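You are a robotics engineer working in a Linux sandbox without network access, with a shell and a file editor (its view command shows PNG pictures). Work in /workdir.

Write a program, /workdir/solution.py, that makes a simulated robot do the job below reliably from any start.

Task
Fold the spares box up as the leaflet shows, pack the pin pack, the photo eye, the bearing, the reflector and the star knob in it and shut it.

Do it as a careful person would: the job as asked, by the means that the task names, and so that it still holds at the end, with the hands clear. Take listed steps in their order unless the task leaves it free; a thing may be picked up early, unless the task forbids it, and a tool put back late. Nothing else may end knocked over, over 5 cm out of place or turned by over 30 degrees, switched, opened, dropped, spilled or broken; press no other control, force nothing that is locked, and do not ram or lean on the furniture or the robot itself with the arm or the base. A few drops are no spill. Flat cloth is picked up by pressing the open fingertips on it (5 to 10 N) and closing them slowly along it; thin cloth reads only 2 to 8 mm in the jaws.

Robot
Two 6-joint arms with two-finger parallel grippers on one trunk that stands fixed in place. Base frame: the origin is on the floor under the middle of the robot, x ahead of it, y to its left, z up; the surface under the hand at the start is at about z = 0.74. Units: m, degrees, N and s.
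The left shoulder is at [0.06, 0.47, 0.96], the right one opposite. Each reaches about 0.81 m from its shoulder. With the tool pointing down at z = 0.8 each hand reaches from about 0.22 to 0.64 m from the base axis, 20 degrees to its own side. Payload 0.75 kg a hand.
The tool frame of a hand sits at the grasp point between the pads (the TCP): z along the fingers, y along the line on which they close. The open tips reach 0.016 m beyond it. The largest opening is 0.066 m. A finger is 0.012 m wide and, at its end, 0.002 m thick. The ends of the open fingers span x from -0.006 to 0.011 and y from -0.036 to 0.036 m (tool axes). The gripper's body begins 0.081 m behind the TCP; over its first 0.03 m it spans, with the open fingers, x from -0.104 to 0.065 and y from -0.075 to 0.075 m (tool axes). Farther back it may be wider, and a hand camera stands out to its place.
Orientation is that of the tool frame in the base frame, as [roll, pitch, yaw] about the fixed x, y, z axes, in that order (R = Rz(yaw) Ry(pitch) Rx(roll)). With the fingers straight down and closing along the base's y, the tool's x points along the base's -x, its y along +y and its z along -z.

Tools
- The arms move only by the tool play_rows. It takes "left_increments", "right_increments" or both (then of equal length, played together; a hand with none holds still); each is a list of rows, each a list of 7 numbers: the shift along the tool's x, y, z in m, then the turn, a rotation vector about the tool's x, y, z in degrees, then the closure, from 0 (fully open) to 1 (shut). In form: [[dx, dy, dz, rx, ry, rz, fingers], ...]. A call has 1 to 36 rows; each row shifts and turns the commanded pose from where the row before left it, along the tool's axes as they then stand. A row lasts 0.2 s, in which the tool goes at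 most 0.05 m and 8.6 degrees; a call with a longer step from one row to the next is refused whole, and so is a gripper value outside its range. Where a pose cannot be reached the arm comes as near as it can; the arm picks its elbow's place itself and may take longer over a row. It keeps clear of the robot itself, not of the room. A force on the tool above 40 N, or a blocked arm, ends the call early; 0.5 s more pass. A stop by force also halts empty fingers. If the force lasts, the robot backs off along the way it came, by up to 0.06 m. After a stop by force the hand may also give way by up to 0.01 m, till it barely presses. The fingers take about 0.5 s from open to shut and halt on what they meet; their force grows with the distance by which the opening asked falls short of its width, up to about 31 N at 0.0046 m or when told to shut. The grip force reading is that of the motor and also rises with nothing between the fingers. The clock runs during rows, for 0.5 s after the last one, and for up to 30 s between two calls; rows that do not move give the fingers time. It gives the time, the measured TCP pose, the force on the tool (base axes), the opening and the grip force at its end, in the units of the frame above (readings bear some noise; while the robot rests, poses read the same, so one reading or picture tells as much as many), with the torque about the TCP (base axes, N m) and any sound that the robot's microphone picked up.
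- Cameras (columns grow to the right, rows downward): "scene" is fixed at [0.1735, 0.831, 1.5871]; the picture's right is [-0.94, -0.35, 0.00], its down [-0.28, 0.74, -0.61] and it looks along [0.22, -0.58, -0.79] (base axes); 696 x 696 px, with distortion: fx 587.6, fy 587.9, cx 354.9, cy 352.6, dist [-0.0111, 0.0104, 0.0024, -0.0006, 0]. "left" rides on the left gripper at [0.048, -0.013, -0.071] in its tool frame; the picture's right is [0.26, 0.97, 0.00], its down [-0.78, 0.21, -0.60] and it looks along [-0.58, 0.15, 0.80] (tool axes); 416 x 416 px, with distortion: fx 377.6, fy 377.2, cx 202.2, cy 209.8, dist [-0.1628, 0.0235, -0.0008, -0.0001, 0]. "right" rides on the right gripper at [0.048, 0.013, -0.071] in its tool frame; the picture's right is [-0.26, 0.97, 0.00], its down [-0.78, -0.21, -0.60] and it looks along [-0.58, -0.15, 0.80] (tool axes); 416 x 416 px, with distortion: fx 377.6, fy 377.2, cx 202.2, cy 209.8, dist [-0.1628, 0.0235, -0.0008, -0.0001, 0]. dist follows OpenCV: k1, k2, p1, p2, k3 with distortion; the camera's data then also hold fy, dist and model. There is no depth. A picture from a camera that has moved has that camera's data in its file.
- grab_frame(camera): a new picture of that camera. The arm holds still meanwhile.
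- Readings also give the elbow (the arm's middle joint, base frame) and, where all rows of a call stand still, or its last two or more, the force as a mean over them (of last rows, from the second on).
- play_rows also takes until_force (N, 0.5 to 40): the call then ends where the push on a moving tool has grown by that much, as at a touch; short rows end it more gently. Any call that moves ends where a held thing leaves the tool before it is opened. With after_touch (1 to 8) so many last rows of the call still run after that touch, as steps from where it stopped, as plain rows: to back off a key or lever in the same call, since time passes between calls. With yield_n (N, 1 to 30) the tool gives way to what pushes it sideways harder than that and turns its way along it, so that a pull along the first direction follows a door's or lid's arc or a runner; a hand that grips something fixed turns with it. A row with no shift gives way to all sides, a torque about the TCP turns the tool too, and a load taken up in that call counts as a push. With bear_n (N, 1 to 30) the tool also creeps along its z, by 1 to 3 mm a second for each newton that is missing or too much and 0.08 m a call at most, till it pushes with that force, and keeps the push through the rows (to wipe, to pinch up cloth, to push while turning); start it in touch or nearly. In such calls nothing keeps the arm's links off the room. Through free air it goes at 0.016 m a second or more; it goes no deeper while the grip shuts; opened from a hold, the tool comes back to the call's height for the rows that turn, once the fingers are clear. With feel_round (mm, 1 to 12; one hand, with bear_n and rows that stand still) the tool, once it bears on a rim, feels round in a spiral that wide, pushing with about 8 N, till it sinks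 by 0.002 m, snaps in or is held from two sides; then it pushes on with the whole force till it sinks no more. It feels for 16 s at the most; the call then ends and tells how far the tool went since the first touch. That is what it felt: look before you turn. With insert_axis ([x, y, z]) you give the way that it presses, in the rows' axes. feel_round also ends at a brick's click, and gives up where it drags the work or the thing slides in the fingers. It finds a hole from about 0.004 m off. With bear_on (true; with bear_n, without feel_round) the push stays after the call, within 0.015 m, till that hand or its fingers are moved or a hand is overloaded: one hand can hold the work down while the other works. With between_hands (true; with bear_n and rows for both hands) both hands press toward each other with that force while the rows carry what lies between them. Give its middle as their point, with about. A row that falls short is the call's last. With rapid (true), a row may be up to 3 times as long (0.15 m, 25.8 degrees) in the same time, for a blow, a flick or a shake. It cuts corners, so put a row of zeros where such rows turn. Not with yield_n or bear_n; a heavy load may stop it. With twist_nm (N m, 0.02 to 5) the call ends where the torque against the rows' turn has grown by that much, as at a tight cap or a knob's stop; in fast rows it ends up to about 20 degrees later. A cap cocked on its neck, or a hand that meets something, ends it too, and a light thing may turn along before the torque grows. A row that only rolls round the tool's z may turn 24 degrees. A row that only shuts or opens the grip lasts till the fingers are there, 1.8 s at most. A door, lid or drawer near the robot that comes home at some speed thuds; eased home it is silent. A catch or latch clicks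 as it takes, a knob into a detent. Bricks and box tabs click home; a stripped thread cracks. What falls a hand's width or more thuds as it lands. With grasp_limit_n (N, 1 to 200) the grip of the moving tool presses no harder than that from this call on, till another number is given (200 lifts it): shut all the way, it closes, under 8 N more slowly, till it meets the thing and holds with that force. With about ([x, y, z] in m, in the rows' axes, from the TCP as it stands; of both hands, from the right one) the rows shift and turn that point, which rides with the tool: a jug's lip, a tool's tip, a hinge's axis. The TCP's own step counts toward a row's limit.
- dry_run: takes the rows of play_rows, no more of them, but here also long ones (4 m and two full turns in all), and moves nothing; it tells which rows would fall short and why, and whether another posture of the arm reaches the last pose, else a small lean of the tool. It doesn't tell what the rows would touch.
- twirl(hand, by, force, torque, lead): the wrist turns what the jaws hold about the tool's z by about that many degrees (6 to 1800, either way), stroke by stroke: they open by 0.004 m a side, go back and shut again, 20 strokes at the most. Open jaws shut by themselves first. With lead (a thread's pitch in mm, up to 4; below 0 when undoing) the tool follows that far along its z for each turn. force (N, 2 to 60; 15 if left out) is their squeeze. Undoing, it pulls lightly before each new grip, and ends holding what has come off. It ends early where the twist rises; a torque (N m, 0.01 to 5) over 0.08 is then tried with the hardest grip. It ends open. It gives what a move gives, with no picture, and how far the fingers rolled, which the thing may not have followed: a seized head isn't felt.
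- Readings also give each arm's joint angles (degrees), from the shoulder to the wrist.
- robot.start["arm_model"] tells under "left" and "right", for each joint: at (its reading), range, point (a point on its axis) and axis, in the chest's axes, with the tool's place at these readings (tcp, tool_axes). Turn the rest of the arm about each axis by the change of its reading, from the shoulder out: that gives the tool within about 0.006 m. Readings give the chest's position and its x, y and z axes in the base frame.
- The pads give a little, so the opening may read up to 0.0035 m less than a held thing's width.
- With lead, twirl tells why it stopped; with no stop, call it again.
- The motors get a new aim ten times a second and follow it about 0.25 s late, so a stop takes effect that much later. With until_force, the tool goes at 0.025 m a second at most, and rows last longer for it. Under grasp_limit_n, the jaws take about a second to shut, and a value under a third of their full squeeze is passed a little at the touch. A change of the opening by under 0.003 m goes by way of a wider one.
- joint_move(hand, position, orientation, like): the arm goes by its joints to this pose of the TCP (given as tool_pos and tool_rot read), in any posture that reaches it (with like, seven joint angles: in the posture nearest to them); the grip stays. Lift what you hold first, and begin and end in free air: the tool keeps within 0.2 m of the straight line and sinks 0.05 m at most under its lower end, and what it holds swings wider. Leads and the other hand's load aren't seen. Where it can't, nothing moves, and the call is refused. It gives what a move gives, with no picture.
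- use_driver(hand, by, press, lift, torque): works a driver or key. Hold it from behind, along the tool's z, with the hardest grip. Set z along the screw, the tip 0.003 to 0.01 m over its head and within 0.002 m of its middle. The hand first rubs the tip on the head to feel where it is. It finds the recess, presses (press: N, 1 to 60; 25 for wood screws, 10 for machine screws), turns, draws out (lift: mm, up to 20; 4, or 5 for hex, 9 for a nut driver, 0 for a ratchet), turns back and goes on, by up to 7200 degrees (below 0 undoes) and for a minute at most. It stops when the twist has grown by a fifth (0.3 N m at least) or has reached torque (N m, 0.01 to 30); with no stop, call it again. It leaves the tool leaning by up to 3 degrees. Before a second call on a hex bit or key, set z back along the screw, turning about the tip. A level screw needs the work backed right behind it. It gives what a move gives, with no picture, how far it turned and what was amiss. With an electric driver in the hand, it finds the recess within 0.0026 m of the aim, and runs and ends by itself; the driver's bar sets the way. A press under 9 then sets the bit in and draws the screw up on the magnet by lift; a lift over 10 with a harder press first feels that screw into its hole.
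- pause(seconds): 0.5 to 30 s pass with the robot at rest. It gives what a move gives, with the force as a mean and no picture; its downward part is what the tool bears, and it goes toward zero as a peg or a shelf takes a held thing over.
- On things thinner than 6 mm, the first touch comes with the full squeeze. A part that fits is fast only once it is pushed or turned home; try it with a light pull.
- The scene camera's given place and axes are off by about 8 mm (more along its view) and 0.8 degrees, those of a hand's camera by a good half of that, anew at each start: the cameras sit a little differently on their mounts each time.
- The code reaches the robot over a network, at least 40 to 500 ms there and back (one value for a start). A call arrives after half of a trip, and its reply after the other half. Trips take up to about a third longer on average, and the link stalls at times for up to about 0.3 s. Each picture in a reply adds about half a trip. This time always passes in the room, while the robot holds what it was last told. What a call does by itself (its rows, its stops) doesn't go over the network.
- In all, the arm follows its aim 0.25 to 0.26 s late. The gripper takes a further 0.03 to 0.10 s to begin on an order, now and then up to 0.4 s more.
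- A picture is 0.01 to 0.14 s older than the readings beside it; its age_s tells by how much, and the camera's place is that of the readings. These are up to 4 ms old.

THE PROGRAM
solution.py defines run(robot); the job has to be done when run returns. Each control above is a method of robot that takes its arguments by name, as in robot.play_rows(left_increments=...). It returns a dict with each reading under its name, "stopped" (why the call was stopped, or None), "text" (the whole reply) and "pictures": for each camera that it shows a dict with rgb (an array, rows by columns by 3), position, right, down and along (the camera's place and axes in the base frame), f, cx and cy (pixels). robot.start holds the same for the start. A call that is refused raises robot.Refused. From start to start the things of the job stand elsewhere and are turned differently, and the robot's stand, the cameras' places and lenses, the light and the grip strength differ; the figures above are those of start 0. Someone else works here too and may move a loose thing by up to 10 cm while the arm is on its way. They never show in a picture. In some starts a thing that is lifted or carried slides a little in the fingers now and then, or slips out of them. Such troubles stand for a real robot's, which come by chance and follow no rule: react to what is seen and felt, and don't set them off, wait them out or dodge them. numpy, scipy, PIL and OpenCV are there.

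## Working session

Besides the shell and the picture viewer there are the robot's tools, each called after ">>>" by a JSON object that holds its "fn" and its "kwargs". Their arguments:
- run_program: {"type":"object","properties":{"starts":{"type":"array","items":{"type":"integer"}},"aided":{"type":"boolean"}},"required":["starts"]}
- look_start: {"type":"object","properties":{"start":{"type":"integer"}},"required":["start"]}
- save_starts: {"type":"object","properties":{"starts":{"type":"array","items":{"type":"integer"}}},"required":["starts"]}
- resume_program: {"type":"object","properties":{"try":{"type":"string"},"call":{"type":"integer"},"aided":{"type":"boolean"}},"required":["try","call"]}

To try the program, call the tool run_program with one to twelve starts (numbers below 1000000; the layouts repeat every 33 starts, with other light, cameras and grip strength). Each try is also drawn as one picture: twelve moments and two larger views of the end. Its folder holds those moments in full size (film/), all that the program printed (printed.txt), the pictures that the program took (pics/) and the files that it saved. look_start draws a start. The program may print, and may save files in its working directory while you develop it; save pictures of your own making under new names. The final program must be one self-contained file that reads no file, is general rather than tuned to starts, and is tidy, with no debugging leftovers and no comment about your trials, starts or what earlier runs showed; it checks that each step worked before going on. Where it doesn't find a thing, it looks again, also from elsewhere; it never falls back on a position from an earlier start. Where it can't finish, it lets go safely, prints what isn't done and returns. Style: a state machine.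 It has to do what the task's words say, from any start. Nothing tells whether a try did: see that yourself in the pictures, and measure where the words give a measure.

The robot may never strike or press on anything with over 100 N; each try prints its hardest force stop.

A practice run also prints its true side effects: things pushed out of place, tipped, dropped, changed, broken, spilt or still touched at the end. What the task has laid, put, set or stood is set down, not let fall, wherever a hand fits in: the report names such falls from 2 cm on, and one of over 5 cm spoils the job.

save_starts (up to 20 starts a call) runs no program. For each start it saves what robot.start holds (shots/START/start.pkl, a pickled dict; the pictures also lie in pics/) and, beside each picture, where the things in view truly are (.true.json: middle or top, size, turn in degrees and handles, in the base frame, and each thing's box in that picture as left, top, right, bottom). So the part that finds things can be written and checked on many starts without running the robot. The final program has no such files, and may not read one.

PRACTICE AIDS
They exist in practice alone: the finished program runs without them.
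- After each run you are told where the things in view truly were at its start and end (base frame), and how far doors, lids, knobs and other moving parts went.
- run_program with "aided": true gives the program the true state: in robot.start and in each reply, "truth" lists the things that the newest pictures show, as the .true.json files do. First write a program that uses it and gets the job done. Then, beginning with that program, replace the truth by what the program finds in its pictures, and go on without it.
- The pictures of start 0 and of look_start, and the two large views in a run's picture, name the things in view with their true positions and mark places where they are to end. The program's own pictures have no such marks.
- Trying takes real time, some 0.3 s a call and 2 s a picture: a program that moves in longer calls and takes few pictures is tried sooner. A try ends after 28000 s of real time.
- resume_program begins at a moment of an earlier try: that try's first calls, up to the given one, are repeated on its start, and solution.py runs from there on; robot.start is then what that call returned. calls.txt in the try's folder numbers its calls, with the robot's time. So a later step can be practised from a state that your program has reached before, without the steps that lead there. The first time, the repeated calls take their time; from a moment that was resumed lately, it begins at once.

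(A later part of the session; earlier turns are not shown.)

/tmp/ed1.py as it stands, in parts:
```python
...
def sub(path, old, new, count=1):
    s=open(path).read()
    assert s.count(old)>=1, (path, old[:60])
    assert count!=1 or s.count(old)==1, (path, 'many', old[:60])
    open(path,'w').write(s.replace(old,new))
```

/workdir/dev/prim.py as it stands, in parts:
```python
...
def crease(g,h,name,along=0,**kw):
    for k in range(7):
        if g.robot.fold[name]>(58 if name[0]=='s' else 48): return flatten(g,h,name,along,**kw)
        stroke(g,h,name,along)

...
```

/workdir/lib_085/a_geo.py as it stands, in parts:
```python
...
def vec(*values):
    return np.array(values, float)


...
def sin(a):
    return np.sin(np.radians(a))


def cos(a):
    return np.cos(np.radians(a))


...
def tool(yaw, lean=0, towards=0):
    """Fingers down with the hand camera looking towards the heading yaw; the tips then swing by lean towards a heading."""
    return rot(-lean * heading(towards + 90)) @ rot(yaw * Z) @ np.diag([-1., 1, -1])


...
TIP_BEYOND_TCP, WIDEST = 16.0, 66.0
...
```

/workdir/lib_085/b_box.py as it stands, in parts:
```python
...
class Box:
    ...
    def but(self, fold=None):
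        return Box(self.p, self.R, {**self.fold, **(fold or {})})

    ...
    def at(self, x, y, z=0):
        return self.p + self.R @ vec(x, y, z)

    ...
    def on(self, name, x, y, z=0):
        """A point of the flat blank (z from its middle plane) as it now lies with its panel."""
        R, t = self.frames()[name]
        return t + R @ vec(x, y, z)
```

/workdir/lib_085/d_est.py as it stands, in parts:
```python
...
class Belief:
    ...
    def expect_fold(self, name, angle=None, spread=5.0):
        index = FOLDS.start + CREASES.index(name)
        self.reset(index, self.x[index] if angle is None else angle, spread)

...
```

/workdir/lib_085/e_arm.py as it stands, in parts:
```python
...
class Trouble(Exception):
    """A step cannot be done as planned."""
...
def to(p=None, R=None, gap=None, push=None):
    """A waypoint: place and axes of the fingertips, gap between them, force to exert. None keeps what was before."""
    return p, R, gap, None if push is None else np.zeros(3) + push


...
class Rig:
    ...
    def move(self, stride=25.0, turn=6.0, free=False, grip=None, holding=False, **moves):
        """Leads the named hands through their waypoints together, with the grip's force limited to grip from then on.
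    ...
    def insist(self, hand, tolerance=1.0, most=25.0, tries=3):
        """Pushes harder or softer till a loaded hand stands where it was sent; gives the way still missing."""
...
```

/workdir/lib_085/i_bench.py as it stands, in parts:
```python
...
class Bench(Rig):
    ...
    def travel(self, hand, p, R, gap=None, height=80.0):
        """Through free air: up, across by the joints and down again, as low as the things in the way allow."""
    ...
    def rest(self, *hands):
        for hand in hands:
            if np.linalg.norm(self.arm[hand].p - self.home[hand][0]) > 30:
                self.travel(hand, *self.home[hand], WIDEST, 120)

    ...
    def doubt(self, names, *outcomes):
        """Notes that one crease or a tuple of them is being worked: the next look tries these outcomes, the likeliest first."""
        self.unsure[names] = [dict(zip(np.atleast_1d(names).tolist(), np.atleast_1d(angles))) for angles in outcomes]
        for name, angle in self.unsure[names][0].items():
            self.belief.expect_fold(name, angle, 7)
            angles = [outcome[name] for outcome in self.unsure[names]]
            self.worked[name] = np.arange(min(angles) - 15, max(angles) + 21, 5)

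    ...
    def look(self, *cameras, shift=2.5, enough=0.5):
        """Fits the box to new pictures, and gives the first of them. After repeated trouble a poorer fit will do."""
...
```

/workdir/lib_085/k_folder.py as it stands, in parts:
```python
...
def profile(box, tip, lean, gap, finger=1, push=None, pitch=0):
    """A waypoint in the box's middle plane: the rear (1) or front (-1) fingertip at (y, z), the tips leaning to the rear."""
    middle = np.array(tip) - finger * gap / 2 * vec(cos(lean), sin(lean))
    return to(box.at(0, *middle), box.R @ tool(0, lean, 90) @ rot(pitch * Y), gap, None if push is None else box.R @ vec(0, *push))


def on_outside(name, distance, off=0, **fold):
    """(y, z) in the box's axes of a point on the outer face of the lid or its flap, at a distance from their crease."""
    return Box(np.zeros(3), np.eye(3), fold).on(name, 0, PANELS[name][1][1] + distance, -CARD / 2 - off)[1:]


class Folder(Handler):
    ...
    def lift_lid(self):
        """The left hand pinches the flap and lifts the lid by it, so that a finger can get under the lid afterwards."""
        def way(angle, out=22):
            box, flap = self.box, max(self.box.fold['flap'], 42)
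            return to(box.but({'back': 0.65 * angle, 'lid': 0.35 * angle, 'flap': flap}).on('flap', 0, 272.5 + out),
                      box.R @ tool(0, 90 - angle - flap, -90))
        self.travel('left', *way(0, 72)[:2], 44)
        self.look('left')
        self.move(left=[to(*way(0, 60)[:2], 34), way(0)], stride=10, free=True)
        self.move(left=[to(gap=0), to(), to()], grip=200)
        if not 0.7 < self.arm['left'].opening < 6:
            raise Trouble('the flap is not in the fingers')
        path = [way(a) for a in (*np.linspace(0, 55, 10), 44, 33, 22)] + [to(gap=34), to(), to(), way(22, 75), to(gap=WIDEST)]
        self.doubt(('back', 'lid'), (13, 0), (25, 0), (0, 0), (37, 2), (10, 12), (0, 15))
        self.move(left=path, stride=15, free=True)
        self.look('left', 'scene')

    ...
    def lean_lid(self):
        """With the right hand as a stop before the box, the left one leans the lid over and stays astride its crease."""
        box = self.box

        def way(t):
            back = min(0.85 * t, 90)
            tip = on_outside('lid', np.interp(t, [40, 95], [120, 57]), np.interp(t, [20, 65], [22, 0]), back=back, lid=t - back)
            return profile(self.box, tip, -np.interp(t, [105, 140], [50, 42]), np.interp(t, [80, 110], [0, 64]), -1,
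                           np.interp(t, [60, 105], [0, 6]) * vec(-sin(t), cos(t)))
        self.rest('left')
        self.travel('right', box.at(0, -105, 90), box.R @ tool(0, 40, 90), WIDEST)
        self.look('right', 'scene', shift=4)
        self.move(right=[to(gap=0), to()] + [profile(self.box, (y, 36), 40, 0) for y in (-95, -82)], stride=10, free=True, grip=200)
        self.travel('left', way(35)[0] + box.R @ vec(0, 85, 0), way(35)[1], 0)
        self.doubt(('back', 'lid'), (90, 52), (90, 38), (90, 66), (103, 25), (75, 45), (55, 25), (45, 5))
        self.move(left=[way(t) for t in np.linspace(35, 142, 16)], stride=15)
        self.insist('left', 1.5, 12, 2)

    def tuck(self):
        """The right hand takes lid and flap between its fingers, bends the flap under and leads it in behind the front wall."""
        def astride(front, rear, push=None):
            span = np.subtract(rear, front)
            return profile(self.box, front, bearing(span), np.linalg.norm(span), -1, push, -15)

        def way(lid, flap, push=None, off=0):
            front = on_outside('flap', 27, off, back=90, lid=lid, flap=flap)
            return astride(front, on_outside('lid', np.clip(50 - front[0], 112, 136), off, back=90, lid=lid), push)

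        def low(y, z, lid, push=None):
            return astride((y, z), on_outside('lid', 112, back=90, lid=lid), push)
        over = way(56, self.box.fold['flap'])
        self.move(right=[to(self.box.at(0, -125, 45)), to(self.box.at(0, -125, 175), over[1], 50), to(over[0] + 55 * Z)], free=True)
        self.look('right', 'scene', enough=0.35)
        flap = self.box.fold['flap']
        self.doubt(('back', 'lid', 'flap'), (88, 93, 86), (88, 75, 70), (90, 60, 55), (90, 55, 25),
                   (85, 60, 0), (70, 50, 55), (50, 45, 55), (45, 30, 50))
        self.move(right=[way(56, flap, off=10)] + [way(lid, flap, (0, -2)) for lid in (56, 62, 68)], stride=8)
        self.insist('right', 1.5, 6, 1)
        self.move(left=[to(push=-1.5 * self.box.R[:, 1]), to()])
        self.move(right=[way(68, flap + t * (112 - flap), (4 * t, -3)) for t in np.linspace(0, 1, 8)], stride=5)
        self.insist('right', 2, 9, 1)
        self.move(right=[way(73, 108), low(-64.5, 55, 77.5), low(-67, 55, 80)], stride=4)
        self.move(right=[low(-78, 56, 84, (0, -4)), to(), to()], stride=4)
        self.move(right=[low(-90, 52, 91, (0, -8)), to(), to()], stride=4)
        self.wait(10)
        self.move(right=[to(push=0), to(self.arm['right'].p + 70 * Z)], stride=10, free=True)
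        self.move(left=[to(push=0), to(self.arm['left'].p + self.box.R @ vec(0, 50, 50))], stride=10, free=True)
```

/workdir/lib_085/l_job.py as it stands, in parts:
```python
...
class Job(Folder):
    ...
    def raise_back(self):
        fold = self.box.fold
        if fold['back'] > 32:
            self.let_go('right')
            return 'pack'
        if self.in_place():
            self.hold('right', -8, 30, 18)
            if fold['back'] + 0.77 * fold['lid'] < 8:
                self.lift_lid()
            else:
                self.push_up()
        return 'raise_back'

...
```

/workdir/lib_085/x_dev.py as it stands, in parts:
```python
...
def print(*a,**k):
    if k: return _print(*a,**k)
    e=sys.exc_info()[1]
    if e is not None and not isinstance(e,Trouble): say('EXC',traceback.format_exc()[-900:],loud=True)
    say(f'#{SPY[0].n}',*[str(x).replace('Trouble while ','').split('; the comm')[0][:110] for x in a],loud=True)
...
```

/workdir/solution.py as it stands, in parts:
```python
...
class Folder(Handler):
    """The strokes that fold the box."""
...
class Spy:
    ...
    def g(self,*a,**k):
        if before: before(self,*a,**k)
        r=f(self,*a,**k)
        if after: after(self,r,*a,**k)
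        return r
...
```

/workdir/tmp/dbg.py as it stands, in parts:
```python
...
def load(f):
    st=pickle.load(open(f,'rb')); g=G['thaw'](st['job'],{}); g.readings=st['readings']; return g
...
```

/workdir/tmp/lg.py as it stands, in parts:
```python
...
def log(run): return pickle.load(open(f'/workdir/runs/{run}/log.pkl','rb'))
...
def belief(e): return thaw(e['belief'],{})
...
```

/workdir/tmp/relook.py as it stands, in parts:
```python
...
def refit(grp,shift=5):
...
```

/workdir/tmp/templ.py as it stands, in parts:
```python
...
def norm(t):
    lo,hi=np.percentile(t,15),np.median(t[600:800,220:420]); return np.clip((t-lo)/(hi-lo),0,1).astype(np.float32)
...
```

```bash
cd /workdir && cat lib/x_dev.py && tail -40 runs/085_start101/log.txt | cut -c1-260
```

```text
import pickle, sys, time, traceback
ASSIST=False
LIMIT={'roll_front':3,'crease_lid':20,'fold_back_ears':6,'raise_back':6,'pack':14}; SKIP=set()
np.set_printoptions(precision=1,suppress=True,linewidth=200)
TN={'left side':'side-','right side':'side+','left front ear':'front ear-','right front ear':'front ear+','left back ear':'back ear-','right back ear':'back ear+','front wall':'front','wall top':'top','inner wall':'inner','back wall':'back','lid':'lid','left lid wing':'wing-','right lid wing':'wing+','lid flap':'flap'}
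PARTN=('pin pack','photo eye','bearing','reflector','star knob')
KINDS=('Belief','Arm','Table','Part','Job')
def freeze(o,memo):
    if type(o).__name__ in KINDS:
        if id(o) not in memo:
            memo[id(o)]=d={'__kind':type(o).__name__}
            d.update({k:freeze(v,memo) for k,v in o.__dict__.items() if k not in('robot','readings')})
        return memo[id(o)]
    if type(o) is dict: return {k:freeze(v,memo) for k,v in o.items()}
    if type(o) in(list,tuple): return type(o)(freeze(v,memo) for v in o)
    return o
def thaw(o,memo):
    if type(o) is dict and '__kind' in o:
        if id(o) not in memo:
            C=globals()[o['__kind']]; memo[id(o)]=x=C.__new__(C)
            x.__dict__.update({k:thaw(v,memo) for k,v in o.items() if k!='__kind'})
        return memo[id(o)]
    if type(o) is dict: return {k:thaw(v,memo) for k,v in o.items()}
    if type(o) in(list,tuple): return type(o)(thaw(v,memo) for v in o)
    return o
def to_metres(p):
    return [float(v) for v in (p + TABLE_HEIGHT * Z) / 1000]
def slim(r): return {k:v for k,v in r.items() if k not in('pictures','truth','arm_model')}
LOG=open('log.txt','w')
def say(*a,loud=False):
    print(*a,file=LOG,flush=True)
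    if loud: _print(*a)
_print=print
class Spy:
    def __init__(s,robot): s.r=robot; s.start=robot.start; s.Refused=robot.Refused; s.log=[]; s.parts={}; s.last=robot.start; s.fold=dict.fromkeys(CREASES,0.0); s.box=None; s.n=0; s.note(robot.start); s.job=None; s.seen={}; s.calls=[]
    def note(s,r):
        for t in r.get('truth',[]):
            if t['name'] in PARTN: s.parts[t['name']]=t
            if t['name']=='spares box': s.box=t
            elif t['name'][11:] in TN: s.fold[TN[t['name'][11:]]]=t['now']; getattr(s,'seen',{})[TN[t['name'][11:]]]=s.n
    def __getattr__(s,name):
        if name=='seen': raise AttributeError
        def call(**kw):
            r=getattr(s.r,name)(**kw); s.n+=1
            if name=='grab_frame':
                s.note(r); c=kw['camera']; pic=dict(r['pictures'][c]); pic['png']=cv2.imencode('.png',pic.pop('rgb'))[1].tobytes()
                s.log.append(dict(tag=s.job.state,cam=c,pic=pic,n=s.n,last=slim(s.last),truth={t['name']:t for t in r.get('truth',[])},fold=dict(s.fold),belief=freeze(s.job.belief.copy(),{}),unsure=dict(s.job.unsure),worked=dict(s.job.worked)))
            else:
                s.last=r; fr=sys._getframe(1); names=[]
                while fr and len(names)<4: names.append(fr.f_code.co_name); fr=fr.f_back
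                s.calls.append(dict(n=s.n,who=names,kw=kw,r=slim(r),cmd={h:(a.p,a.R,a.gap,a.push) for h,a in s.job.arm.items()},off={h:s.job.belief.offsets(h) for h in HANDS},box=(s.job.box.p,s.job.box.R)))
                for l in r['text'].split('\n'):
                    if l and not l.startswith(('time:','left_','right_','chest','stops so')) and 'joints allow' not in l: say(f'   MSG#{s.n}',l[:130])
            return r
        return call
def truth_line(g):
    s=g.robot; b=g.box
    if not s.box: return ''
    d=from_metres(s.box['centre'])-b.p
    return f"err{d[:2]} {wrap(s.box['yaw']-b.yaw):.1f} "+' '.join(f'{k}={b.fold[k]:.0f}({a:.0f})' for k,a in s.fold.items() if abs(a-b.fold[k])>3.5 and s.seen.get(k,-9)>s.n-3)
def spy_on(C,name,after=None,before=None):
    f=getattr(C,name)
    def g(self,*a,**k):
        if before: before(self,*a,**k)
        r=f(self,*a,**k)
        if after: after(self,r,*a,**k)
        return r
    setattr(C,name,g)
def believed(g,belief,views):
    say(f"  #{g.robot.n} look {'+'.join(v.camera[0] for v in views)} {belief.matched.sum()}/{belief.missed.sum()} {truth_line(g)}",' '.join(f'->{k}={belief.box.fold[k]:.0f}' for k in g._u))
def assist(g):
    s=g.robot
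    for k,a in s.fold.items():
        if s.seen.get(k,-9)>s.n-2 and abs(a-g.box.fold[k])>15:
            say(f'  WRONG {k} {g.box.fold[k]:.0f}->{a:.0f}')
            if ASSIST: g.belief.expect_fold(k,a,2)
spy_on(Bench,'believe',after=lambda g,r,b,v:(believed(g,b,v),assist(g)),before=lambda g,b,v:setattr(g,'_u',[k for o in g.unsure.values() for k in o[0]]))
def fitted(g,r,*a,**k):
    if r.agreement()<0.55: say(f'  #{g.robot.n} poor fit {r.matched.sum()}/{r.missed.sum()}')
spy_on(Bench,'best_fit',after=fitted)
for nm in ('stow','take'): spy_on(Handler,nm,before=lambda g,*a,nm=nm:say(f' #{g.robot.n} {nm}',a[0].name,a[0].p[:2],*([a[1].hand,np.array(a[1][2:]),*a[2:]] if nm!='shift' else [])))
for nm in ('carry','drag'): spy_on(Handler,nm,before=lambda g,a,nm=nm:say(f' #{g.robot.n} {nm} from',g.box.p[:2],round(g.box.yaw),'to',getattr(a,'p',a)[:2]))
spy_on(Folder,'work',before=lambda g,c,*a:say(f' #{g.robot.n} work {c.name} {c.fold:.0f} along{c.along} pitch{c.pitch} at',g.box.p[:2],round(g.box.yaw)))
for nm in ('turn_ear','sweep','roll','straddle_front','lift_lid','push_up','lean_lid','tuck'): spy_on(Folder,nm,before=lambda g,*a,nm=nm:say(f' #{g.robot.n} {nm}',*a))
spy_on(Rig,'insist',after=lambda g,r,h,*a:say('   insist',h,r,g.arm[h].push))
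def spotted(g,r,p,view,reach,*a):
    s=SPY[0]; t=s.parts.get(p.name)
    if view.camera!='scene' or not r or not t or np.linalg.norm((from_metres(t['centre'])-p.p)[:2])>12: say(f'   spot {p.name} {view.camera[0]} {r}',*([p.p[:2],'err',(from_metres(t['centre'])-p.p)[:2],round(wrap(t['yaw']-p.yaw,180)) if p.period else '',f"z{t['centre'][2]*1000-740:.0f} tilt{t['tilt']}"] if t and p.p is not None else []))
spy_on(Bench,'spot',after=spotted)
SPY=[]
def print(*a,**k):
    if k: return _print(*a,**k)
    e=sys.exc_info()[1]
    if e is not None and not isinstance(e,Trouble): say('EXC',traceback.format_exc()[-900:],loud=True)
    say(f'#{SPY[0].n}',*[str(x).replace('Trouble while ','').split('; the comm')[0][:110] for x in a],loud=True)
def stepping(g):
    s=g.robot
    pickle.dump(dict(job=freeze(g,{}),readings=slim(g.readings),n=s.n,fold=s.fold,box=s.box,parts=s.parts),open(f'ck_{s.n}.pkl','wb'))
    tag='recover' if g.shaken else g.state
    if tag!=getattr(s,'tag_'): say(f"#{s.n} t={g.readings['time']:.0f} [{time.time()-T0:.0f}s cpu {time.process_time()-C0:.0f}] {tag}",loud=False); s.tag_=tag
    if not g.shaken and g.visits[g.state]>=LIMIT.get(g.state,99) and g.state in SKIP:
        say(f'#{s.n} SKIP {g.state}',loud=True); g.state=list(g.STATES)[list(g.STATES).index(g.state)+1]
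        for h in HANDS: g.let_go(h)
    if STOP and g.state==STOP and not g.shaken: raise KeyboardInterrupt
spy_on(Job,'step',before=stepping)
def run(robot):
    global T0,C0
    T0=time.time(); C0=time.process_time(); spy=Spy(robot); spy.tag_=None; SPY[:]=[spy]
    if RESUME:
        import base64; st=min((pickle.loads(base64.b64decode(r)) for r in RESUME.split()),key=lambda st:abs(st['readings']['time']-robot.start['time'])/100+np.linalg.norm(np.subtract(st['readings']['left_tool_pos'],robot.start['left_tool_pos']))+np.linalg.norm(np.subtract(st['readings']['right_tool_pos'],robot.start['right_tool_pos']))); say('resumed',st['n'],st['readings']['time'],robot.start['time']); g=thaw(st['job'],{}); g.robot=spy; g.readings=st['readings']; spy.fold,spy.box,spy.n,spy.parts=st['fold'],st['box'],st['n'],st['parts']
        for old,new in zip(g.parts,spare_parts()): old.__dict__.update({k:v for k,v in new.__dict__.items() if k not in('p','yaw','packed','fallen')})
    else: g=Job(spy)
    spy.job=g
    import os; say('cwd',os.getcwd(),sys.argv)
    if 'variant' in globals(): say('variant',variant(g),loud=True)
    try: main(g) if 'main' in globals() else g.run()
    except KeyboardInterrupt: pass
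    except Exception: say(traceback.format_exc()[-1500:],loud=True)
    finally:
        say(f"END #{spy.n} t={g.readings['time']:.0f} real {time.time()-T0:.0f}s cpu {time.process_time()-C0:.0f}s",g.state,dict(g.visits),loud=True)
        pickle.dump(spy.log,open('log.pkl','wb')); pickle.dump(spy.calls,open('calls.pkl','wb'))
  #493 look r+s 266/103 err[-7.7 -8.7] -1.0  
  #500 look r 121/44 err[-4.5 -8. ] -1.0  
   spot pin pack r True [347.5  -8.7] err [-6.5 -8.3] 0 z14 tilt0
 #500 stow photo eye [ 590. -110.] right [34.2 24.   0. ] 90 21
 #500 take photo eye [ 590. -110.] right [34.2 24.   0. ]
   spot photo eye r True [ 591.5 -110.8] err [-3.5 -7.2] 0 z10 tilt0
  #509 look r+s 280/76 err[-7.6 -8.9] -1.7  
  #516 look r 119/51 err[-6.2 -5.2] -2.1  
   spot photo eye r True [382.5 -30.9] err [-4.5 -3.1] -3 z13 tilt0
 #516 stow bearing [ 618. -222.] right [24. 15.  0.] 90 15
 #516 take bearing [ 618. -222.] right [24. 15.  0.]
   spot bearing r True [ 617.4 -222.9] err [-7.4 -9.1]  z8 tilt0
  #525 look r+s 313/92 err[-7.7 -8. ] -1.4  
  #532 look r 106/27 err[-7.2 -9.9] -1.6  
   spot bearing r True [430.8 -41.7] err [-5.8 -8.3]  z11 tilt0
 #532 stow reflector [618. 226.] left [-23.6  15.    0. ] -90 5
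 #532 take reflector [618. 226.] left [-23.6  15.    0. ]
   spot reflector l True [614.8 223.6] err [ -2.8 -14.6] -1 z8 tilt0
  #542 look l+s 262/69 err[-8.4 -9.6] -1.7  
  #549 look l 81/34 err[-11.9 -10. ] -1.3  
   spot reflector l True [441.   13.4] err [-8.  -9.4] 0 z11 tilt0
 #549 stow star knob [ 324. -222.] right [73.2 15.   0. ] 90 15
 #549 take star knob [ 324. -222.] right [73.2 15.   0. ]
   spot star knob r True [ 325.  -222.5] err [-10.   -8.5]  z12 tilt0
  #559 look r+s 253/68 err[-8.3 -8.5] -1.5  
  #566 poor fit 50/42
  #566 look r 50/42 err[-8.6 -7.9] -2.6  
   spot star knob r True [389.5  27.6] err [-5.5 -7.6]  z15 tilt0
still dropped: [] [array([-44.,  -2.]), array([ -5., -19.]), array([ 39., -30.]), array([42., 25.]), array([-7., 38.])]
#566 t=1079 [1288s cpu 83] shut
 #566 lean_lid
  #569 look r+s 359/95 err[-7.9 -8.6] -1.6  
   insist left [3.  1.9 2.7] [-0.1  1.   1.3]
 #574 tuck
  #577 look r+s 151/65 err[-8.2 -6.9] -0.4  ->back=89 ->lid=57
   insist right [ 0.3 -0.4  0.7] [-0. -0. -2.]
   insist right [-0.9  0.5 -0.6] [ 1.9  7.2 -5.1]
  #592 look r+s 426/21 err[-7.6 -7.4] -1.0  ->back=90 ->lid=93 ->flap=86
#593 The box is folded, packed and shut.
END #593 t=1162 real 1430s cpu 89s None {'survey': 1, 'calibrate': 2, 'make_room': 1, 'fold_sides': 14, 'clear_stand': 7, 'fold_front_ears': 4, 'lift_front': 2, 'roll_front': 2, 'fold_back_ears': 3, 'crease_lid': 10, 'raise_back': 3, 'pack': 6, 'shut': 1}
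```

```bash
cd /workdir && grep -h "insist left" runs/08[0-5]_*/log.txt | awk '{print}' | sort | uniq | head -50; sed -n 133,150p runs/085_start104/log.txt | cut -c1-200; tail -22 runs/085_start218/log.txt | cut -c1-220
```

```text
   insist left [ 0.1  4.6 -6.5] [ 4.2 -5.8 -9.6]
   insist left [ 0.4  3.5 -5.5] [  2.3  -4.4 -10.9]
   insist left [ 1.   4.2 -6.8] [ 4.2 -5.8 -9.6]
   insist left [ 2.4  3.7 -6.4] [ 4.6 -6.  -9.3]
   insist left [ 2.6  4.1 -5.9] [ 4.6 -5.8 -9.4]
   insist left [ 3.   3.9 -3.7] [ 4.6 -5.8 -9.5]
   insist left [ 3.1  5.8 -6.9] [ 4.7 -5.2 -9.8]
   insist left [-1.2  0.1  0.6] [ 5.  -5.8 -4.7]
   insist left [-12.8   5.5 -25.2] [  2.4  -5.1 -10.6]
   insist left [0.4 1.2 1.2] [ 5.7 -9.1 -5.3]
   insist left [0.6 1.4 1. ] [ 5.5 -6.6 -4.9]
   insist left [1.1 1.3 2. ] [ 1.7 -0.6  0.4]
   insist left [1.5 0.7 0.6] [ 4.8 -4.3 -7. ]
   insist left [1.7 1.4 1.6] [ 4.6 -6.2 -4.9]
   insist left [1.7 1.5 2.2] [ 1.9 -2.  -1.4]
   insist left [1.8 0.5 1. ] [-5.7  8.   6.8]
   insist left [2.2 1.2 2.8] [0.1 0.4 2.6]
   insist left [2.4 0.8 2.1] [ 3.1 -5.2 -5.2]
   insist left [2.4 2.2 1.5] [ 1.7 -2.3 -2.4]
   insist left [2.8 1.4 0.7] [ 3.1 -3.2 -4.9]
   insist left [2.9 1.2 2.8] [ 4.1 -5.5 -4. ]
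   insist left [3.  1.9 2.7] [-0.1  1.   1.3]
   insist left [3.5 2.7 1.4] [ 0.9 -0.4 -3.5]
   insist left [3.9 1.7 0.9] [ 3.9 -5.4 -5.9]
  #440 look l 48/2 err[ 5.4 -4. ] -0.3 wing+=94(98) wing-=87(100) 
  #448 look l+s 76/20 err[ 7.4 -5.4] 0.6 flap=50(54) wing+=95(98) wing-=88(100) ->flap=50
#448 t=1050 [1191s cpu 72] raise_back
  #452 look r+s 452/79 err[ 3.9 -3.6] -0.2  
 #454 lift_lid
  #457 look l 14/5 err[ 4.2 -3.6] -0.4 flap=50(54) 
  #462 look l+s 72/4 err[ 3.8 -4. ] -0.1  ->back=6 ->lid=2
 #462 lift_lid
  #464 poor fit 23/29
  #465 look l+s 146/65 err[ 4.2 -3.8] -0.1 flap=47(51) 
#467 raising the back wall: the flap is not in the fingers
#467 t=1106 [1251s cpu 75] recover
  #475 look s 373/61 err[ 4.  -3.2] -0.1  
#475 t=1129 [1274s cpu 77] raise_back
  #478 look r+s 433/73 err[ 4.  -2.9] -0.1  
 #480 lift_lid
  #483 look l 39/21 err[ 3.5 -3.7] -0.3 flap=47(54) 
#485 raising the back wall: the flap is not in the fingers
#729 t=1406 [1871s cpu 111] shut
 #729 carry from [417.5 -22. ] -9 to [388.   2.]
  #731 poor fit 6/21
  #732 poor fit 9/30
#732 shutting the lid: the box is not as it was
#732 t=1414 [1883s cpu 114] recover
  #736 look s 133/63 err[4.9 2.6] 0.1 flap=57(-13) 
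  WRONG flap 57->-13
#736 t=1422 [1894s cpu 114] shut
 #736 carry from [416.1 -27.6] -10 to [388.   2.]
  #738 poor fit 11/10
  #738 look l 11/10 err[ 5.6 -1.5] 0.0 lid=53(67) flap=57(-13) 
  WRONG flap 57->-13
#740 shutting the lid: the side of the box is not in the fingers
#740 t=1433 [1911s cpu 116] recover
  #744 poor fit 101/147
  #744 poor fit 92/133
  #744 poor fit 112/194
  #744 look s 134/76 err[ 5.8 -1.1] -0.0 flap=66(-13) wing-=102(98) 
  WRONG flap 66->-13
#744 Not done: shutting the lid.
END #744 t=1441 real 1922s cpu 117s shut {'survey': 1, 'calibrate': 2, 'make_room': 1, 'fold_sides': 17, 'clear_stand': 4, 'fold_front_ears': 6, 'lift_front': 2, 'roll_front': 2, 'fold_back_ears': 3, 'crease_lid': 14, 'r
```

```bash
cd /workdir && grep -n "shut" runs/085_start218/log.txt | head; sed -n '/ shut$/,$p' runs/085_start218/log.txt | head -42 | cut -c1-200; python - <<'E'
import pickle
L=pickle.load(open('/workdir/runs/085_start218/log.pkl','rb'))
for e in L:
    if e['n']>660: print(e['n'],e['cam'],{k:round(e['fold'][k]) for k in ('back','lid','flap','wing-','wing+','back ear-','back ear+')})
E
```

```text
221:#667 t=1246 [1609s cpu 99] shut
238:#706 shutting the lid: the box is not as it was
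243:#713 t=1364 [1812s cpu 105] shut
247:#717 shutting the lid: the box is not as it was
253:#722 t=1392 [1848s cpu 108] shut
257:#725 shutting the lid: the box is not as it was
263:#729 t=1406 [1871s cpu 111] shut
267:#732 shutting the lid: the box is not as it was
271:#736 t=1422 [1894s cpu 114] shut
276:#740 shutting the lid: the side of the box is not in the fingers
#667 t=1246 [1609s cpu 99] shut
 #667 lean_lid
  #670 look r+s 196/93 err[2.7 2.6] -0.5  
   insist left [ 0.1  4.6 -6.5] [ 4.2 -5.8 -9.6]
 #675 tuck
  #678 look r+s 109/5 err[ 5.7 -3.4] 0.0 back=96(91) lid=41(46) back ear+=99(110) back ear-=98(110) wing-=94(99) ->back=96 ->lid=41
   MSG#679 stopped in row 12 (right hand): the held thing left the tool; the commanded pose is now the measured one
   insist right [0.8 2.7 5.5] [-3.1 -3.1  4.1]
   insist right [-4.7  9.2  6.1] [ 0.7  8.8 -1.7]
  #695 look r+s 230/73 err[4.8 3.2] -0.2 lid=41(53) flap=50(12) wing-=94(98) ->back=58 ->lid=41 ->flap=50
  WRONG flap 50->12
 #695 lean_lid
  #698 look r+s 179/55 err[4.3 3.9] -0.2 flap=50(12) wing-=94(98) 
  WRONG flap 50->12
   insist left [-12.8   5.5 -25.2] [  2.4  -5.1 -10.6]
 #703 tuck
  #706 poor fit 27/93
#706 shutting the lid: the box is not as it was
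#706 t=1346 [1780s cpu 103] recover
  #713 poor fit 86/81
  #713 look s 120/55 err[ 6.  -0.6] -0.0 back=58(53) lid=47(55) flap=55(-14) wing-=94(99) ->back=58 ->lid=47
  WRONG flap 55->-14
#713 t=1364 [1812s cpu 105] shut
 #713 carry from [420.   -0.4] -2 to [388.   2.]
  #716 poor fit 17/98
  #717 poor fit 28/125
#717 shutting the lid: the box is not as it was
#717 t=1378 [1831s cpu 108] recover
  #722 poor fit 37/250
  #722 poor fit 62/232
  #722 look s 123/73 err[5.6 1.6] 0.0 back=57(53) lid=50(55) flap=56(-13) wing-=94(98) 
  WRONG flap 56->-13
#722 t=1392 [1848s cpu 108] shut
 #722 carry from [418.4 -17.6] -7 to [388.   2.]
  #724 poor fit 7/17
  #725 poor fit 11/25
#725 shutting the lid: the box is not as it was
#725 t=1398 [1859s cpu 111] recover
  #729 poor fit 30/240
  #729 poor fit 63/249
  #729 look s 136/83 err[5.5 3. ] 0.5 lid=51(55) flap=57(-13) 
  WRONG flap 57->-13
667 right {'back': 40, 'lid': 4, 'flap': 50, 'wing-': 99, 'wing+': 97, 'back ear-': 100, 'back ear+': 101}
669 right {'back': 40, 'lid': 4, 'flap': 50, 'wing-': 99, 'wing+': 97, 'back ear-': 100, 'back ear+': 101}
670 scene {'back': 40, 'lid': 4, 'flap': 50, 'wing-': 99, 'wing+': 97, 'back ear-': 100, 'back ear+': 101}
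677 right {'back': 91, 'lid': 46, 'flap': 50, 'wing-': 99, 'wing+': 97, 'back ear-': 110, 'back ear+': 110}
678 scene {'back': 91, 'lid': 46, 'flap': 50, 'wing-': 99, 'wing+': 97, 'back ear-': 110, 'back ear+': 110}
694 right {'back': 91, 'lid': 53, 'flap': 12, 'wing-': 98, 'wing+': 97, 'back ear-': 110, 'back ear+': 110}
695 scene {'back': 91, 'lid': 53, 'flap': 12, 'wing-': 98, 'wing+': 97, 'back ear-': 110, 'back ear+': 110}
697 right {'back': 91, 'lid': 53, 'flap': 12, 'wing-': 98, 'wing+': 97, 'back ear-': 110, 'back ear+': 110}
698 scene {'back': 91, 'lid': 53, 'flap': 12, 'wing-': 98, 'wing+': 97, 'back ear-': 110, 'back ear+': 110}
705 right {'back': 70, 'lid': 62, 'flap': -46, 'wing-': 106, 'wing+': 106, 'back ear-': 122, 'back ear+': 124}
706 scene {'back': 70, 'lid': 62, 'flap': -48, 'wing-': 106, 'wing+': 106, 'back ear-': 122, 'back ear+': 124}
713 scene {'back': 53, 'lid': 55, 'flap': -14, 'wing-': 99, 'wing+': 106, 'back ear-': 101, 'back ear+': 124}
716 left {'back': 55, 'lid': 67, 'flap': -13, 'wing-': 98, 'wing+': 97, 'back ear-': 101, 'back ear+': 102}
717 scene {'back': 56, 'lid': 67, 'flap': -13, 'wing-': 98, 'wing+': 97, 'back ear-': 101, 'back ear+': 103}
722 scene {'back': 53, 'lid': 55, 'flap': -13, 'wing-': 98, 'wing+': 97, 'back ear-': 101, 'back ear+': 103}
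724 left {'back': 54, 'lid': 67, 'flap': -13, 'wing-': 98, 'wing+': 97, 'back ear-': 101, 'back ear+': 103}
725 scene {'back': 55, 'lid': 67, 'flap': -13, 'wing-': 98, 'wing+': 97, 'back ear-': 101, 'back ear+': 103}
729 scene {'back': 53, 'lid': 55, 'flap': -13, 'wing-': 98, 'wing+': 97, 'back ear-': 101, 'back ear+': 103}
731 left {'back': 55, 'lid': 67, 'flap': -13, 'wing-': 98, 'wing+': 96, 'back ear-': 101, 'back ear+': 103}
732 scene {'back': 55, 'lid': 67, 'flap': -13, 'wing-': 98, 'wing+': 96, 'back ear-': 101, 'back ear+': 103}
736 scene {'back': 53, 'lid': 55, 'flap': -13, 'wing-': 98, 'wing+': 96, 'back ear-': 101, 'back ear+': 103}
738 left {'back': 55, 'lid': 67, 'flap': -13, 'wing-': 98, 'wing+': 96, 'back ear-': 101, 'back ear+': 103}
744 scene {'back': 48, 'lid': 55, 'flap': -13, 'wing-': 98, 'wing+': 96, 'back ear-': 101, 'back ear+': 103}
```

```bash
cd /workdir && cat > /tmp/p1.py <<'E'
exec(open('/tmp/ed1.py').read())
K='/workdir/lib/k_folder.py'
sub(K,'''            box, flap = self.box, max(self.box.fold['flap'], 42)
            return to(box.but({'back': 0.65 * angle, 'lid': 0.35 * angle, 'flap': flap}).on('flap', 0, 272.5 + out),
                      box.R @ tool(0, 90 - angle - flap, -90))
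''','''            least = {'back': 0.65 * angle, 'lid': 0.35 * angle, 'flap': 42}
            fold = {name: max(self.box.fold[name], least[name]) for name in least}
            return to(self.box.but(fold).on('flap', 0, 272.5 + out), self.box.R @ tool(0, 90 - sum(fold.values()), -90))
        peak = 55 if self.box.fold['back'] < 2 else 66
''')
sub(K,"np.linspace(0, 55, 10), 44, 33, 22)]","np.linspace(0, peak, 10), 44, 33, 22)]")
sub(K,'''        """With the right hand as a stop before the box, the left one leans the lid over and stays astride its crease."""
        box = self.box

        def way(t):
            back = min(0.85 * t, 90)
            tip = on_outside('lid', np.interp(t, [40, 95], [120, 57]), np.interp(t, [20, 65], [22, 0]), back=back, lid=t - back)
            return profile(self.box, tip, -np.interp(t, [105, 140], [50, 42]), np.interp(t, [80, 110], [0, 64]), -1,
                           np.interp(t, [60, 105], [0, 6]) * vec(-sin(t), cos(t)))
        self.rest('left')
        self.travel('right', box.at(0, -105, 90), box.R @ tool(0, 40, 90), WIDEST)
        self.look('right', 'scene', shift=4)
        self.move(right=[to(gap=0), to()] + [profile(self.box, (y, 36), 40, 0) for y in (-95, -82)], stride=10, free=True, grip=200)
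        self.travel('left', way(35)[0] + box.R @ vec(0, 85, 0), way(35)[1], 0)
        self.doubt(('back', 'lid'), (90, 52), (90, 38), (90, 66), (103, 25), (75, 45), (55, 25), (45, 5))
        self.move(left=[way(t) for t in np.linspace(35, 142, 16)], stride=15)
        self.insist('left', 1.5, 12, 2)
''','''        """With the right hand as a stop before the box, the left one leans the lid over and stays astride its crease.

        A lid that is bent already would jam its wings on the back ears, so then the left hand only stands the back wall up.
        """
        def by_lid(t):
            back = min(0.85 * t, 90)
            tip = on_outside('lid', np.interp(t, [40, 95], [120, 57]), np.interp(t, [20, 65], [22, 0]), back=back, lid=t - back)
            return profile(self.box, tip, -np.interp(t, [105, 140], [50, 42]), np.interp(t, [80, 110], [0, 64]), -1,
                           np.interp(t, [60, 105], [0, 6]) * vec(-sin(t), cos(t)))

        def by_wall(t):
            return profile(self.box, on_outside('back', 38, back=t), -50, 0, -1, np.interp(t, [60, 90], [0, 6]) * vec(-sin(t), cos(t)))
        self.rest('left')
        self.travel('right', self.box.at(0, -105, 90), self.box.R @ tool(0, 40, 90), WIDEST)
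        self.look('right', 'scene', shift=4)
        self.move(right=[to(gap=0), to()] + [profile(self.box, (y, 36), 40, 0) for y in (-95, -82)], stride=10, free=True, grip=200)
        if self.box.fold['lid'] > 35:
            path = [by_wall(t) for t in np.linspace(min(self.box.fold['back'], 60) - 15, 90, 10)]
        else:
            path = [by_lid(t) for t in np.linspace(35, 142, 16)]
        self.travel('left', path[0][0] + self.box.R @ vec(0, 85, 0), path[0][1], 0)
        self.doubt(('back', 'lid'), (55, 45), (55, 25), (45, 5), (75, 45), (90, 52))
        self.move(left=path, stride=15)
        if np.linalg.norm(self.insist('left', 1.5, 12, 2)) > 16:
            raise Trouble('the lid has jammed')
        self.unsure = {}
        self.belief.expect_fold('back', 90.5, 0.5)
        self.doubt('lid', 52, 42, 62)
''')
sub(K,'''                   (85, 60, 0), (70, 50, 55), (50, 45, 55), (45, 30, 50))''','''                   (85, 60, 0), (70, 50, 55), (50, 45, 55), (45, 30, 50), (55, 53, 14), (55, 53, -14))''')
sub('/workdir/lib/l_job.py',"if fold['back'] + 0.77 * fold['lid'] < 8:","if fold['back'] + 0.77 * fold['lid'] < 8 - min(self.stuck, 3):")
E
python /tmp/p1.py && cat tmp/relook.py && cat tmp/fall && cat dev/v4.py
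```

```text
"""relook.py RUN [from to]: refits the logged looks from the logged priors"""
exec(open('/workdir/tmp/lg.py').read())
import time
def groups(L):
    G=[]
    for e in L:
        if G and G[-1][-1]['n']==e['n']-1 and e['cam']!=G[-1][-1]['cam'] and len(G[-1])<2: G[-1].append(e)
        else: G.append([e])
    return G
def conv(u):
    if OLD or not u or isinstance(next(iter(u.values()))[0],dict): return u
    r={k:[{k:a} for a in v] for k,v in u.items() if k not in('front','top') and not(k=='inner' and 'front' in u)}
    if 'front' in u: r['f']=[dict(zip(('front','top','inner'),o)) for o in ((89,80,99),(50,50,47),(51,31,69),(45,5,20),(25,3,15),(3,0,12))]
    return r
OLD=os.environ.get('OLD')
if OLD: exec(compile(''.join(open(f).read() for f in sorted(glob.glob('/workdir/lib_063/[a-w]_*.py'))),'lib','exec'))
def refit(grp,shift=5):
    g=Bench.__new__(Bench); g.belief=belief(grp[0]); g.unsure=conv(grp[0]['unsure']); views=[]; g.belief.__dict__.setdefault('locked',{}); g.worked=grp[0].get('worked') or {k:np.arange(min(o[k] for o in v)-15,max(o[k] for o in v)+21,5) for v in g.unsure.values() for k in v[0]}
    for e in grp:
        v=view(e,g.belief); views.append(v)
        g.readings=e['last']; g.arm={h:Arm(g,h) for h in HANDS}; g.mask(v)
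    g.belief.expect_box(shift=shift,turn=shift/2.5); g.belief.loosen_folds(1.0)
    b=g.best_fit(g.belief,views)
    for v in views: b.place(v)
    return b,views
def overlay(b,v,size=520):
    rim=visible_rim(b.box,v); uv=rim.uv; off,found,hid=find_borders(v,rim,3) if len(uv) else ([],[],[])
    im=v.rgb; o=np.zeros(2)
    if v.camera=='scene': u=np.clip(v.project(b.box.at(0,60)).astype(int),150,546); o=u-150; im=im[o[1]:o[1]+300,o[0]:o[0]+300]
    k=size/len(im); im=cv2.resize(im,(size,size),interpolation=cv2.INTER_CUBIC)
    for q,d,f,h in zip(uv,off,found,hid): cv2.circle(im,tuple(((q-o+.5)*k).astype(int)),1,(0,255,0) if f and abs(d)<1.5 else (0,0,255) if h else (255,0,0),-1)
    return im
if __name__=='__main__':
  for run in sys.argv[1].split(','):
    L=log(run); lo,hi=map(int,sys.argv[2:4]) if len(sys.argv)>2 else (19,9999); ims=[]
    for grp in groups(L):
        e=grp[-1]
        if not lo<=e['n']<=hi: continue
        t=time.process_time(); b,views=refit(grp); seen={TN[k[11:]] for x in grp for k in x['truth'] if k[11:] in TN}
        bad=' '.join(f"{k}={b.box.fold[k]:.0f}({a:.0f},was {belief(grp[0]).box.fold[k]:.0f}; {b.matched[NAMES.index(k)]}/{b.missed[NAMES.index(k)]})" for k,a in e['fold'].items() if abs(a-b.box.fold[k])>5 and k in seen)
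        if bad or len(sys.argv)>2: print(run[-7:],e['n'],'+'.join(x['cam'][0] for x in grp),f'{b.matched.sum()}/{b.missed.sum()} {time.process_time()-t:.1f}s',bad)
        if len(sys.argv)>4: ims+=[label(overlay(b,v),e['n']) for v in views]
    if ims: sheet(ims,cols=min(3,len(ims)),size=520)
#!/bin/bash
cd /workdir; L=${@:-$(seq 0 32)}; echo $L | tr ' ' '\n' | OMP_NUM_THREADS=1 OPENBLAS_NUM_THREADS=1 xargs -P2 -n3 python tmp/fake.py 2>&1 | sort -n | cut -c1-260

MOST_TROUBLES=10
SKIP=set()
for k,v in {'roll_front':7,'crease_lid':32,'fold_back_ears':6,'raise_back':6,'pack':20,'shut':3,'fold_front_ears':14}.items(): Job.STATES[k]=(Job.STATES[k][0],v)
```

```bash
cd /workdir && cat > tmp/tk3.py <<'E'
__name__='x'; exec(open('/workdir/tmp/relook.py').read())
for d in sorted(glob.glob('/workdir/runs/085_*/calls.pkl')):
    run=d.split('/')[-2]; C=pickle.load(open(d,'rb')); T=[c for c in C if 'tuck' in c['who']]
    if not T: continue
    L=log(run); n0=T[0]['n']; grp=[dict(e) for e in L if e['n']>n0][2:4]; e=grp[1]
    k=('back','lid','flap'); grp[0]['unsure']={k:grp[0]['unsure'][k]+[dict(zip(k,o)) for o in ((55,53,14),(55,53,-14))]}
    b,_=refit(grp,6); print(run,[round(b.box.fold[n]) for n in k],[round(e['fold'][n]) for n in k],b.matched.sum(),b.missed.sum(),flush=True)
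E
python tmp/tk3.py; ./mk -e dev/v4.py; time tmp/fall 0 3 5 8 14 21
```

```text
085_start101 [90, 93, 86] [91, 93, 87] 426 21
085_start107 [92, 93, 86] [91, 94, 86] 292 19
085_start212 [93, 93, 86] [91, 94, 86] 307 2
085_start213 [90, 93, 86] [91, 93, 87] 418 37
085_start214 [92, 93, 86] [91, 94, 86] 369 20
085_start215 [90, 89, 70] [91, 93, 87] 244 14
085_start216 [92, 87, 70] [88, 95, 47] 308 45
085_start217 [89, 93, 86] [91, 93, 87] 344 47
085_start218 [49, 56, 9] [91, 53, 12] 243 59
085_start219 [93, 86, 55] [91, 92, 88] 338 24
085_start220 [91, 93, 86] [88, 92, 88] 213 15
0 rows 3307 pics 134 shifts 5 carry 1 drag 0 END #646 t=661 
3 rows 3137 pics 133 shifts 4 carry 1 drag 0 END #632 t=627 
5 rows 3259 pics 134 shifts 5 carry 1 drag 0 END #641 t=652 
8 rows 3641 pics 135 shifts 6 carry 1 drag 0 END #668 t=728 
14 rows 3255 pics 133 shifts 4 carry 1 drag 0 END #633 t=651 
21 rows 2985 pics 132 shifts 3 carry 1 drag 0 END #618 t=597 
real	0m24.785s
user	0m45.666s
sys	0m0.197s
```

```bash
cd /workdir && ls runs/085_start216 runs/085_start216/film | head -40; tail -8 runs/085_start216/log.txt | cut -c1-200; cat tmp/fake.py | head -70
```

```text
runs/085_start216:
calls.pkl
calls.txt
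ck_0.pkl
ck_117.pkl
ck_131.pkl
ck_156.pkl
ck_167.pkl
ck_177.pkl
ck_18.pkl
ck_188.pkl
ck_200.pkl
ck_204.pkl
ck_208.pkl
ck_219.pkl
ck_230.pkl
ck_241.pkl
ck_252.pkl
ck_261.pkl
ck_276.pkl
ck_286.pkl
ck_287.pkl
ck_3.pkl
ck_306.pkl
ck_33.pkl
ck_332.pkl
ck_333.pkl
ck_348.pkl
ck_357.pkl
ck_358.pkl
ck_377.pkl
ck_392.pkl
ck_402.pkl
ck_411.pkl
ck_422.pkl
ck_44.pkl
ck_440.pkl
ck_450.pkl
ck_459.pkl
ck_470.pkl
  #648 look r+s 64/10 err[ 3.4 -1.8] -0.4 back ear+=98(112) back ear-=105(112) ->back=90 ->lid=48
   insist right [-1.9 -3.6 -5.8] [-0.3 -1.2 -5.9]
   MSG#652 stopped in row 8 (right hand): the held thing left the tool; the commanded pose is now the measured one
   MSG#653 stopped in row 1 (right hand): the held thing left the tool; the commanded pose is now the measured one
   insist right [-1.2 -0.4  2. ] [-1.9  3.1 -0.3]
  #666 look r+s 308/45 err[ 1.9 -0.3] 0.3 back=92(88) lid=87(95) ->back=92 ->lid=87 ->flap=70
#667 The box is folded, packed and shut.
END #667 t=1336 real 1668s cpu 102s None {'survey': 1, 'calibrate': 2, 'make_room': 1, 'fold_sides': 15, 'clear_stand': 5, 'fold_front_ears': 5, 'lift_front': 2, 'roll_front': 2, 'fold_back_ears': 3, 
"""dry run of solution.py with an ideal robot and ideal perception. usage: fake.py START..."""
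import pickle,sys,copy,numpy as np,json,os,time
from scipy.spatial.transform import Rotation as Ro
class Fake:
    class Refused(Exception): pass
    def __init__(s,n):
        s.start=pickle.load(open(f'/workdir/shots/{n}/start.pkl','rb')); s.r={k:v for k,v in s.start.items() if k not in('pictures','arm_model')}
        s.truth={t['name']:t for t in json.load(open(f'/workdir/shots/{n}/pics/000_scene.true.json'))['things']}; s.rows=0; s.pics=0; s.min={'left':2,'right':2}; s.worst=99
        s.seat={}
        for h in('left','right'):
            R=s.R(h); P=s.start['pictures'][h]; s.seat[h]={k:R.T@(np.array(P[k])-(np.array(s.r[h+'_tool_pos']) if k=='position' else 0)) for k in('position','right','down','along')}
    def R(s,h): return Ro.from_euler('xyz',s.r[h+'_tool_rot'],degrees=True).as_matrix()
    def out(s): return dict(s.r,stopped=None,text='',pictures={})
    def play_rows(s,**kw):
        for h in('left','right'):
            for row in kw.get(h+'_increments',[]):
                assert np.all(np.isfinite(row))
                R=s.R(h); s.r[h+'_tool_pos']=list(np.array(s.r[h+'_tool_pos'])+R@row[:3]); s.r[h+'_tool_rot']=list(Ro.from_matrix(R@Ro.from_rotvec(row[3:6],degrees=True).as_matrix()).as_euler('xyz',degrees=True)); s.r[h+'_opening']=max(s.min[h]/1000,0.066*(1-row[6])); s.rows+=1; s.r['time']+=0.2
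            if h+'_increments' in kw:
                a=G['SPY'][0].job.arm[h]; p,R=G['forward'](h,a.goal); s.r[h+'_tool_pos']=G['to_metres'](p-16*R[:,2]); s.r[h+'_tool_rot']=list(Ro.from_matrix(R).as_euler('xyz',degrees=True))
        s.r['left_wrist_torque']=s.r['right_wrist_torque']=[0,0,0]; s.r['left_finger_force']=s.r['right_finger_force']=10
        return s.out()
    def pause(s,**kw): return s.out()
    def grab_frame(s,camera):
        P=dict(s.start['pictures'][camera]); s.pics+=1; P['rgb']=P['rgb'][:8,:8]
        if camera!='scene':
            R=s.R(camera)
            for k,v in s.seat[camera].items(): P[k]=list(R@v+(np.array(s.r[camera+'_tool_pos']) if k=='position' else 0))
        return dict(s.out(),pictures={camera:P})
if __name__=='__main__':
    os.makedirs('/tmp/f',exist_ok=True); os.chdir('/tmp/f'); G={}; exec(compile(open('/workdir/solution.py').read(),'solution.py','exec'),G)
    def fit(s,v,w=0): s.matched=np.full(15,100); s.missed=np.zeros(15,int); s.merit=0; return s
    G['Belief'].fit=fit; G['Belief'].fit_fingertips=lambda s,v:True; G['Belief'].take_in=lambda *a:None; G['search_box']=lambda v,b,y:[b]; G['Bench'].spot=lambda s,p,v,r,l=0:True
    J=G['Job']; fm=G['from_metres']
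    def stock(g):
        if g.box_found: return
        t=f.truth['spares box']; g.belief.expect_box(fm(t['centre']),t['yaw']); g.box_found=True
        if n in (0,5,14):
            g.table.right={0:-310,5:-338,14:-216}[n]
            if n: T=g.table; T.front=np.array([(620 if n==5 else 720,y,0) for y in (range(-30,480,16) if n==5 else range(270,750,16))],float); T.leaflet=np.concatenate([T.front+(0.3*z,0,z) for z in range(0,330,25)])
        for p in g.parts:
            t=f.truth.get(p.name,{'centre':[.33,-.2,0],'yaw':0}); p.p=fm(t['centre'])*(1,1,0); p.yaw=t['yaw']
        if JIT:
            global rng; rng=np.random.default_rng(JIT*100+n); g.belief.expect_box(g.box.p+rng.normal(0,10,3),g.box.yaw+rng.normal(0,4)); hull=G['hull_of'](G['box_cloud'](g.box))
            for p in g.parts:
                for _ in range(50):
                    q=p.p+rng.normal(0,25,3)*(1,1,0); yw=p.yaw+rng.normal(0,15); pts=p.points(q,yw); ob=g.obstacles(box=False,without=p)
                    if g.table.margin(pts).min()>20 and G['outside'](hull,pts).min()>15 and np.linalg.norm(ob[:,None,:2]-pts[:,:2],axis=2).min()>30 and np.linalg.norm(q[:2]-(60,-470))<max(650,np.linalg.norm(p.p[:2]-(60,-470))): p.p,p.yaw=q,yw; break
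    JIT=int(os.environ.get('JIT',0))
    J.take_stock=stock
    take=J.take
    def take2(g,part,gr): f.min[gr.hand]=part.width; return take(g,part,gr)
    J.take=take2; sd=J.set_down
    def sd2(g,h,*a): sd(g,h,*a); f.min[h]=2; G['say']('   down',a[0])
    J.set_down=sd2; roll=J.roll; J.roll=lambda g:(roll(g),setattr(g,'clicks',2))
    G['MOST_TROUBLES']=5; G['ASSIST']=False
    for n in map(int,sys.argv[1:]):
        os.system(f'rm -rf /tmp/f/{n}; mkdir -p /tmp/f/{n}'); os.chdir(f'/tmp/f/{n}')
        f=Fake(n); G['LOG']=open(f'/tmp/f/log{n}.txt','w'); out=[]; G['_print']=lambda *a,**k:print(*a,**k) if k else out.append(' '.join(map(str,a)))
        G['run'](f); L=open(f'/tmp/f/log{n}.txt').read()
        print(n,'rows',f.rows,'pics',f.pics,'shifts',L.count(' take ')-L.count(' stow '),'carry',L.count(' carry '),'drag',L.count(' drag '),' | '.join(dict.fromkeys(o.split(' ',1)[1][:400] if 'END' not in o else o.split('real')[0] for o in out if 'folded, packed' not in o and 'Not done' not in o)),flush=True)
```

```bash
cd /workdir && cat > dev/e_fk.py <<'E'

_tuck=Folder.tuck; _lift=Folder.lift_lid
def tuck2(g):
    _tuck(g)
    if g.visits['shut']==1:
        g.unsure={}
        for k,a in (('back',55),('lid',53),('flap',12)): g.belief.expect_fold(k,a,2)
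def lift2(g):
    _lift(g)
    if g.visits['raise_back']==1:
        for k,a in (('back',5),('lid',2)): g.belief.expect_fold(k,a,2)
Folder.tuck=tuck2; Folder.lift_lid=lift2
E
./mk -e dev/e_fk.py; tmp/fall 0 5 14 21; tail -12 /tmp/f/log0.txt | cut -c1-150; grep -c lift_lid /tmp/f/log0.txt; ./mk final; awk 'length>140' solution.py; python -m pyflakes solution.py 2>/dev/null; rm -rf lib_086; cp -r lib lib_086
```

```text
0 rows 4049 pics 147 shifts 5 carry 1 drag 0 shutting the lid: the right hand cannot reach [388. -37. 183.] | END #713 t=810 
5 rows 3951 pics 147 shifts 5 carry 1 drag 0 shutting the lid: the right hand cannot reach [388. -37. 183.] | END #708 t=790 
14 rows 4000 pics 146 shifts 4 carry 1 drag 0 shutting the lid: the right hand cannot reach [388. -37. 183.] | END #700 t=800 
21 rows 3710 pics 145 shifts 3 carry 1 drag 0 shutting the lid: the right hand cannot reach [390. -39. 183.] | END #685 t=742 
 #695 tuck
#695 shutting the lid: the right hand cannot reach [388. -37. 183.]
#695 t=769 [10s cpu 9] recover
#701 t=782 [10s cpu 10] shut
 #701 lean_lid
  #704 look r+s 1500/0  ->lid=52
   insist left [ 0. -0.  0.] [ 0. -6.  0.]
 #707 tuck
#707 shutting the lid: the right hand cannot reach [388. -37. 183.]
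#707 t=797 [10s cpu 10] recover
#713 Not done: shutting the lid.
END #713 t=810 real 10s cpu 10s shut {'survey': 1, 'calibrate': 2, 'make_room': 1, 'fold_sides': 9, 'clear_stand': 5, 'fold_front_ears': 5, 'lift_fron
2
```

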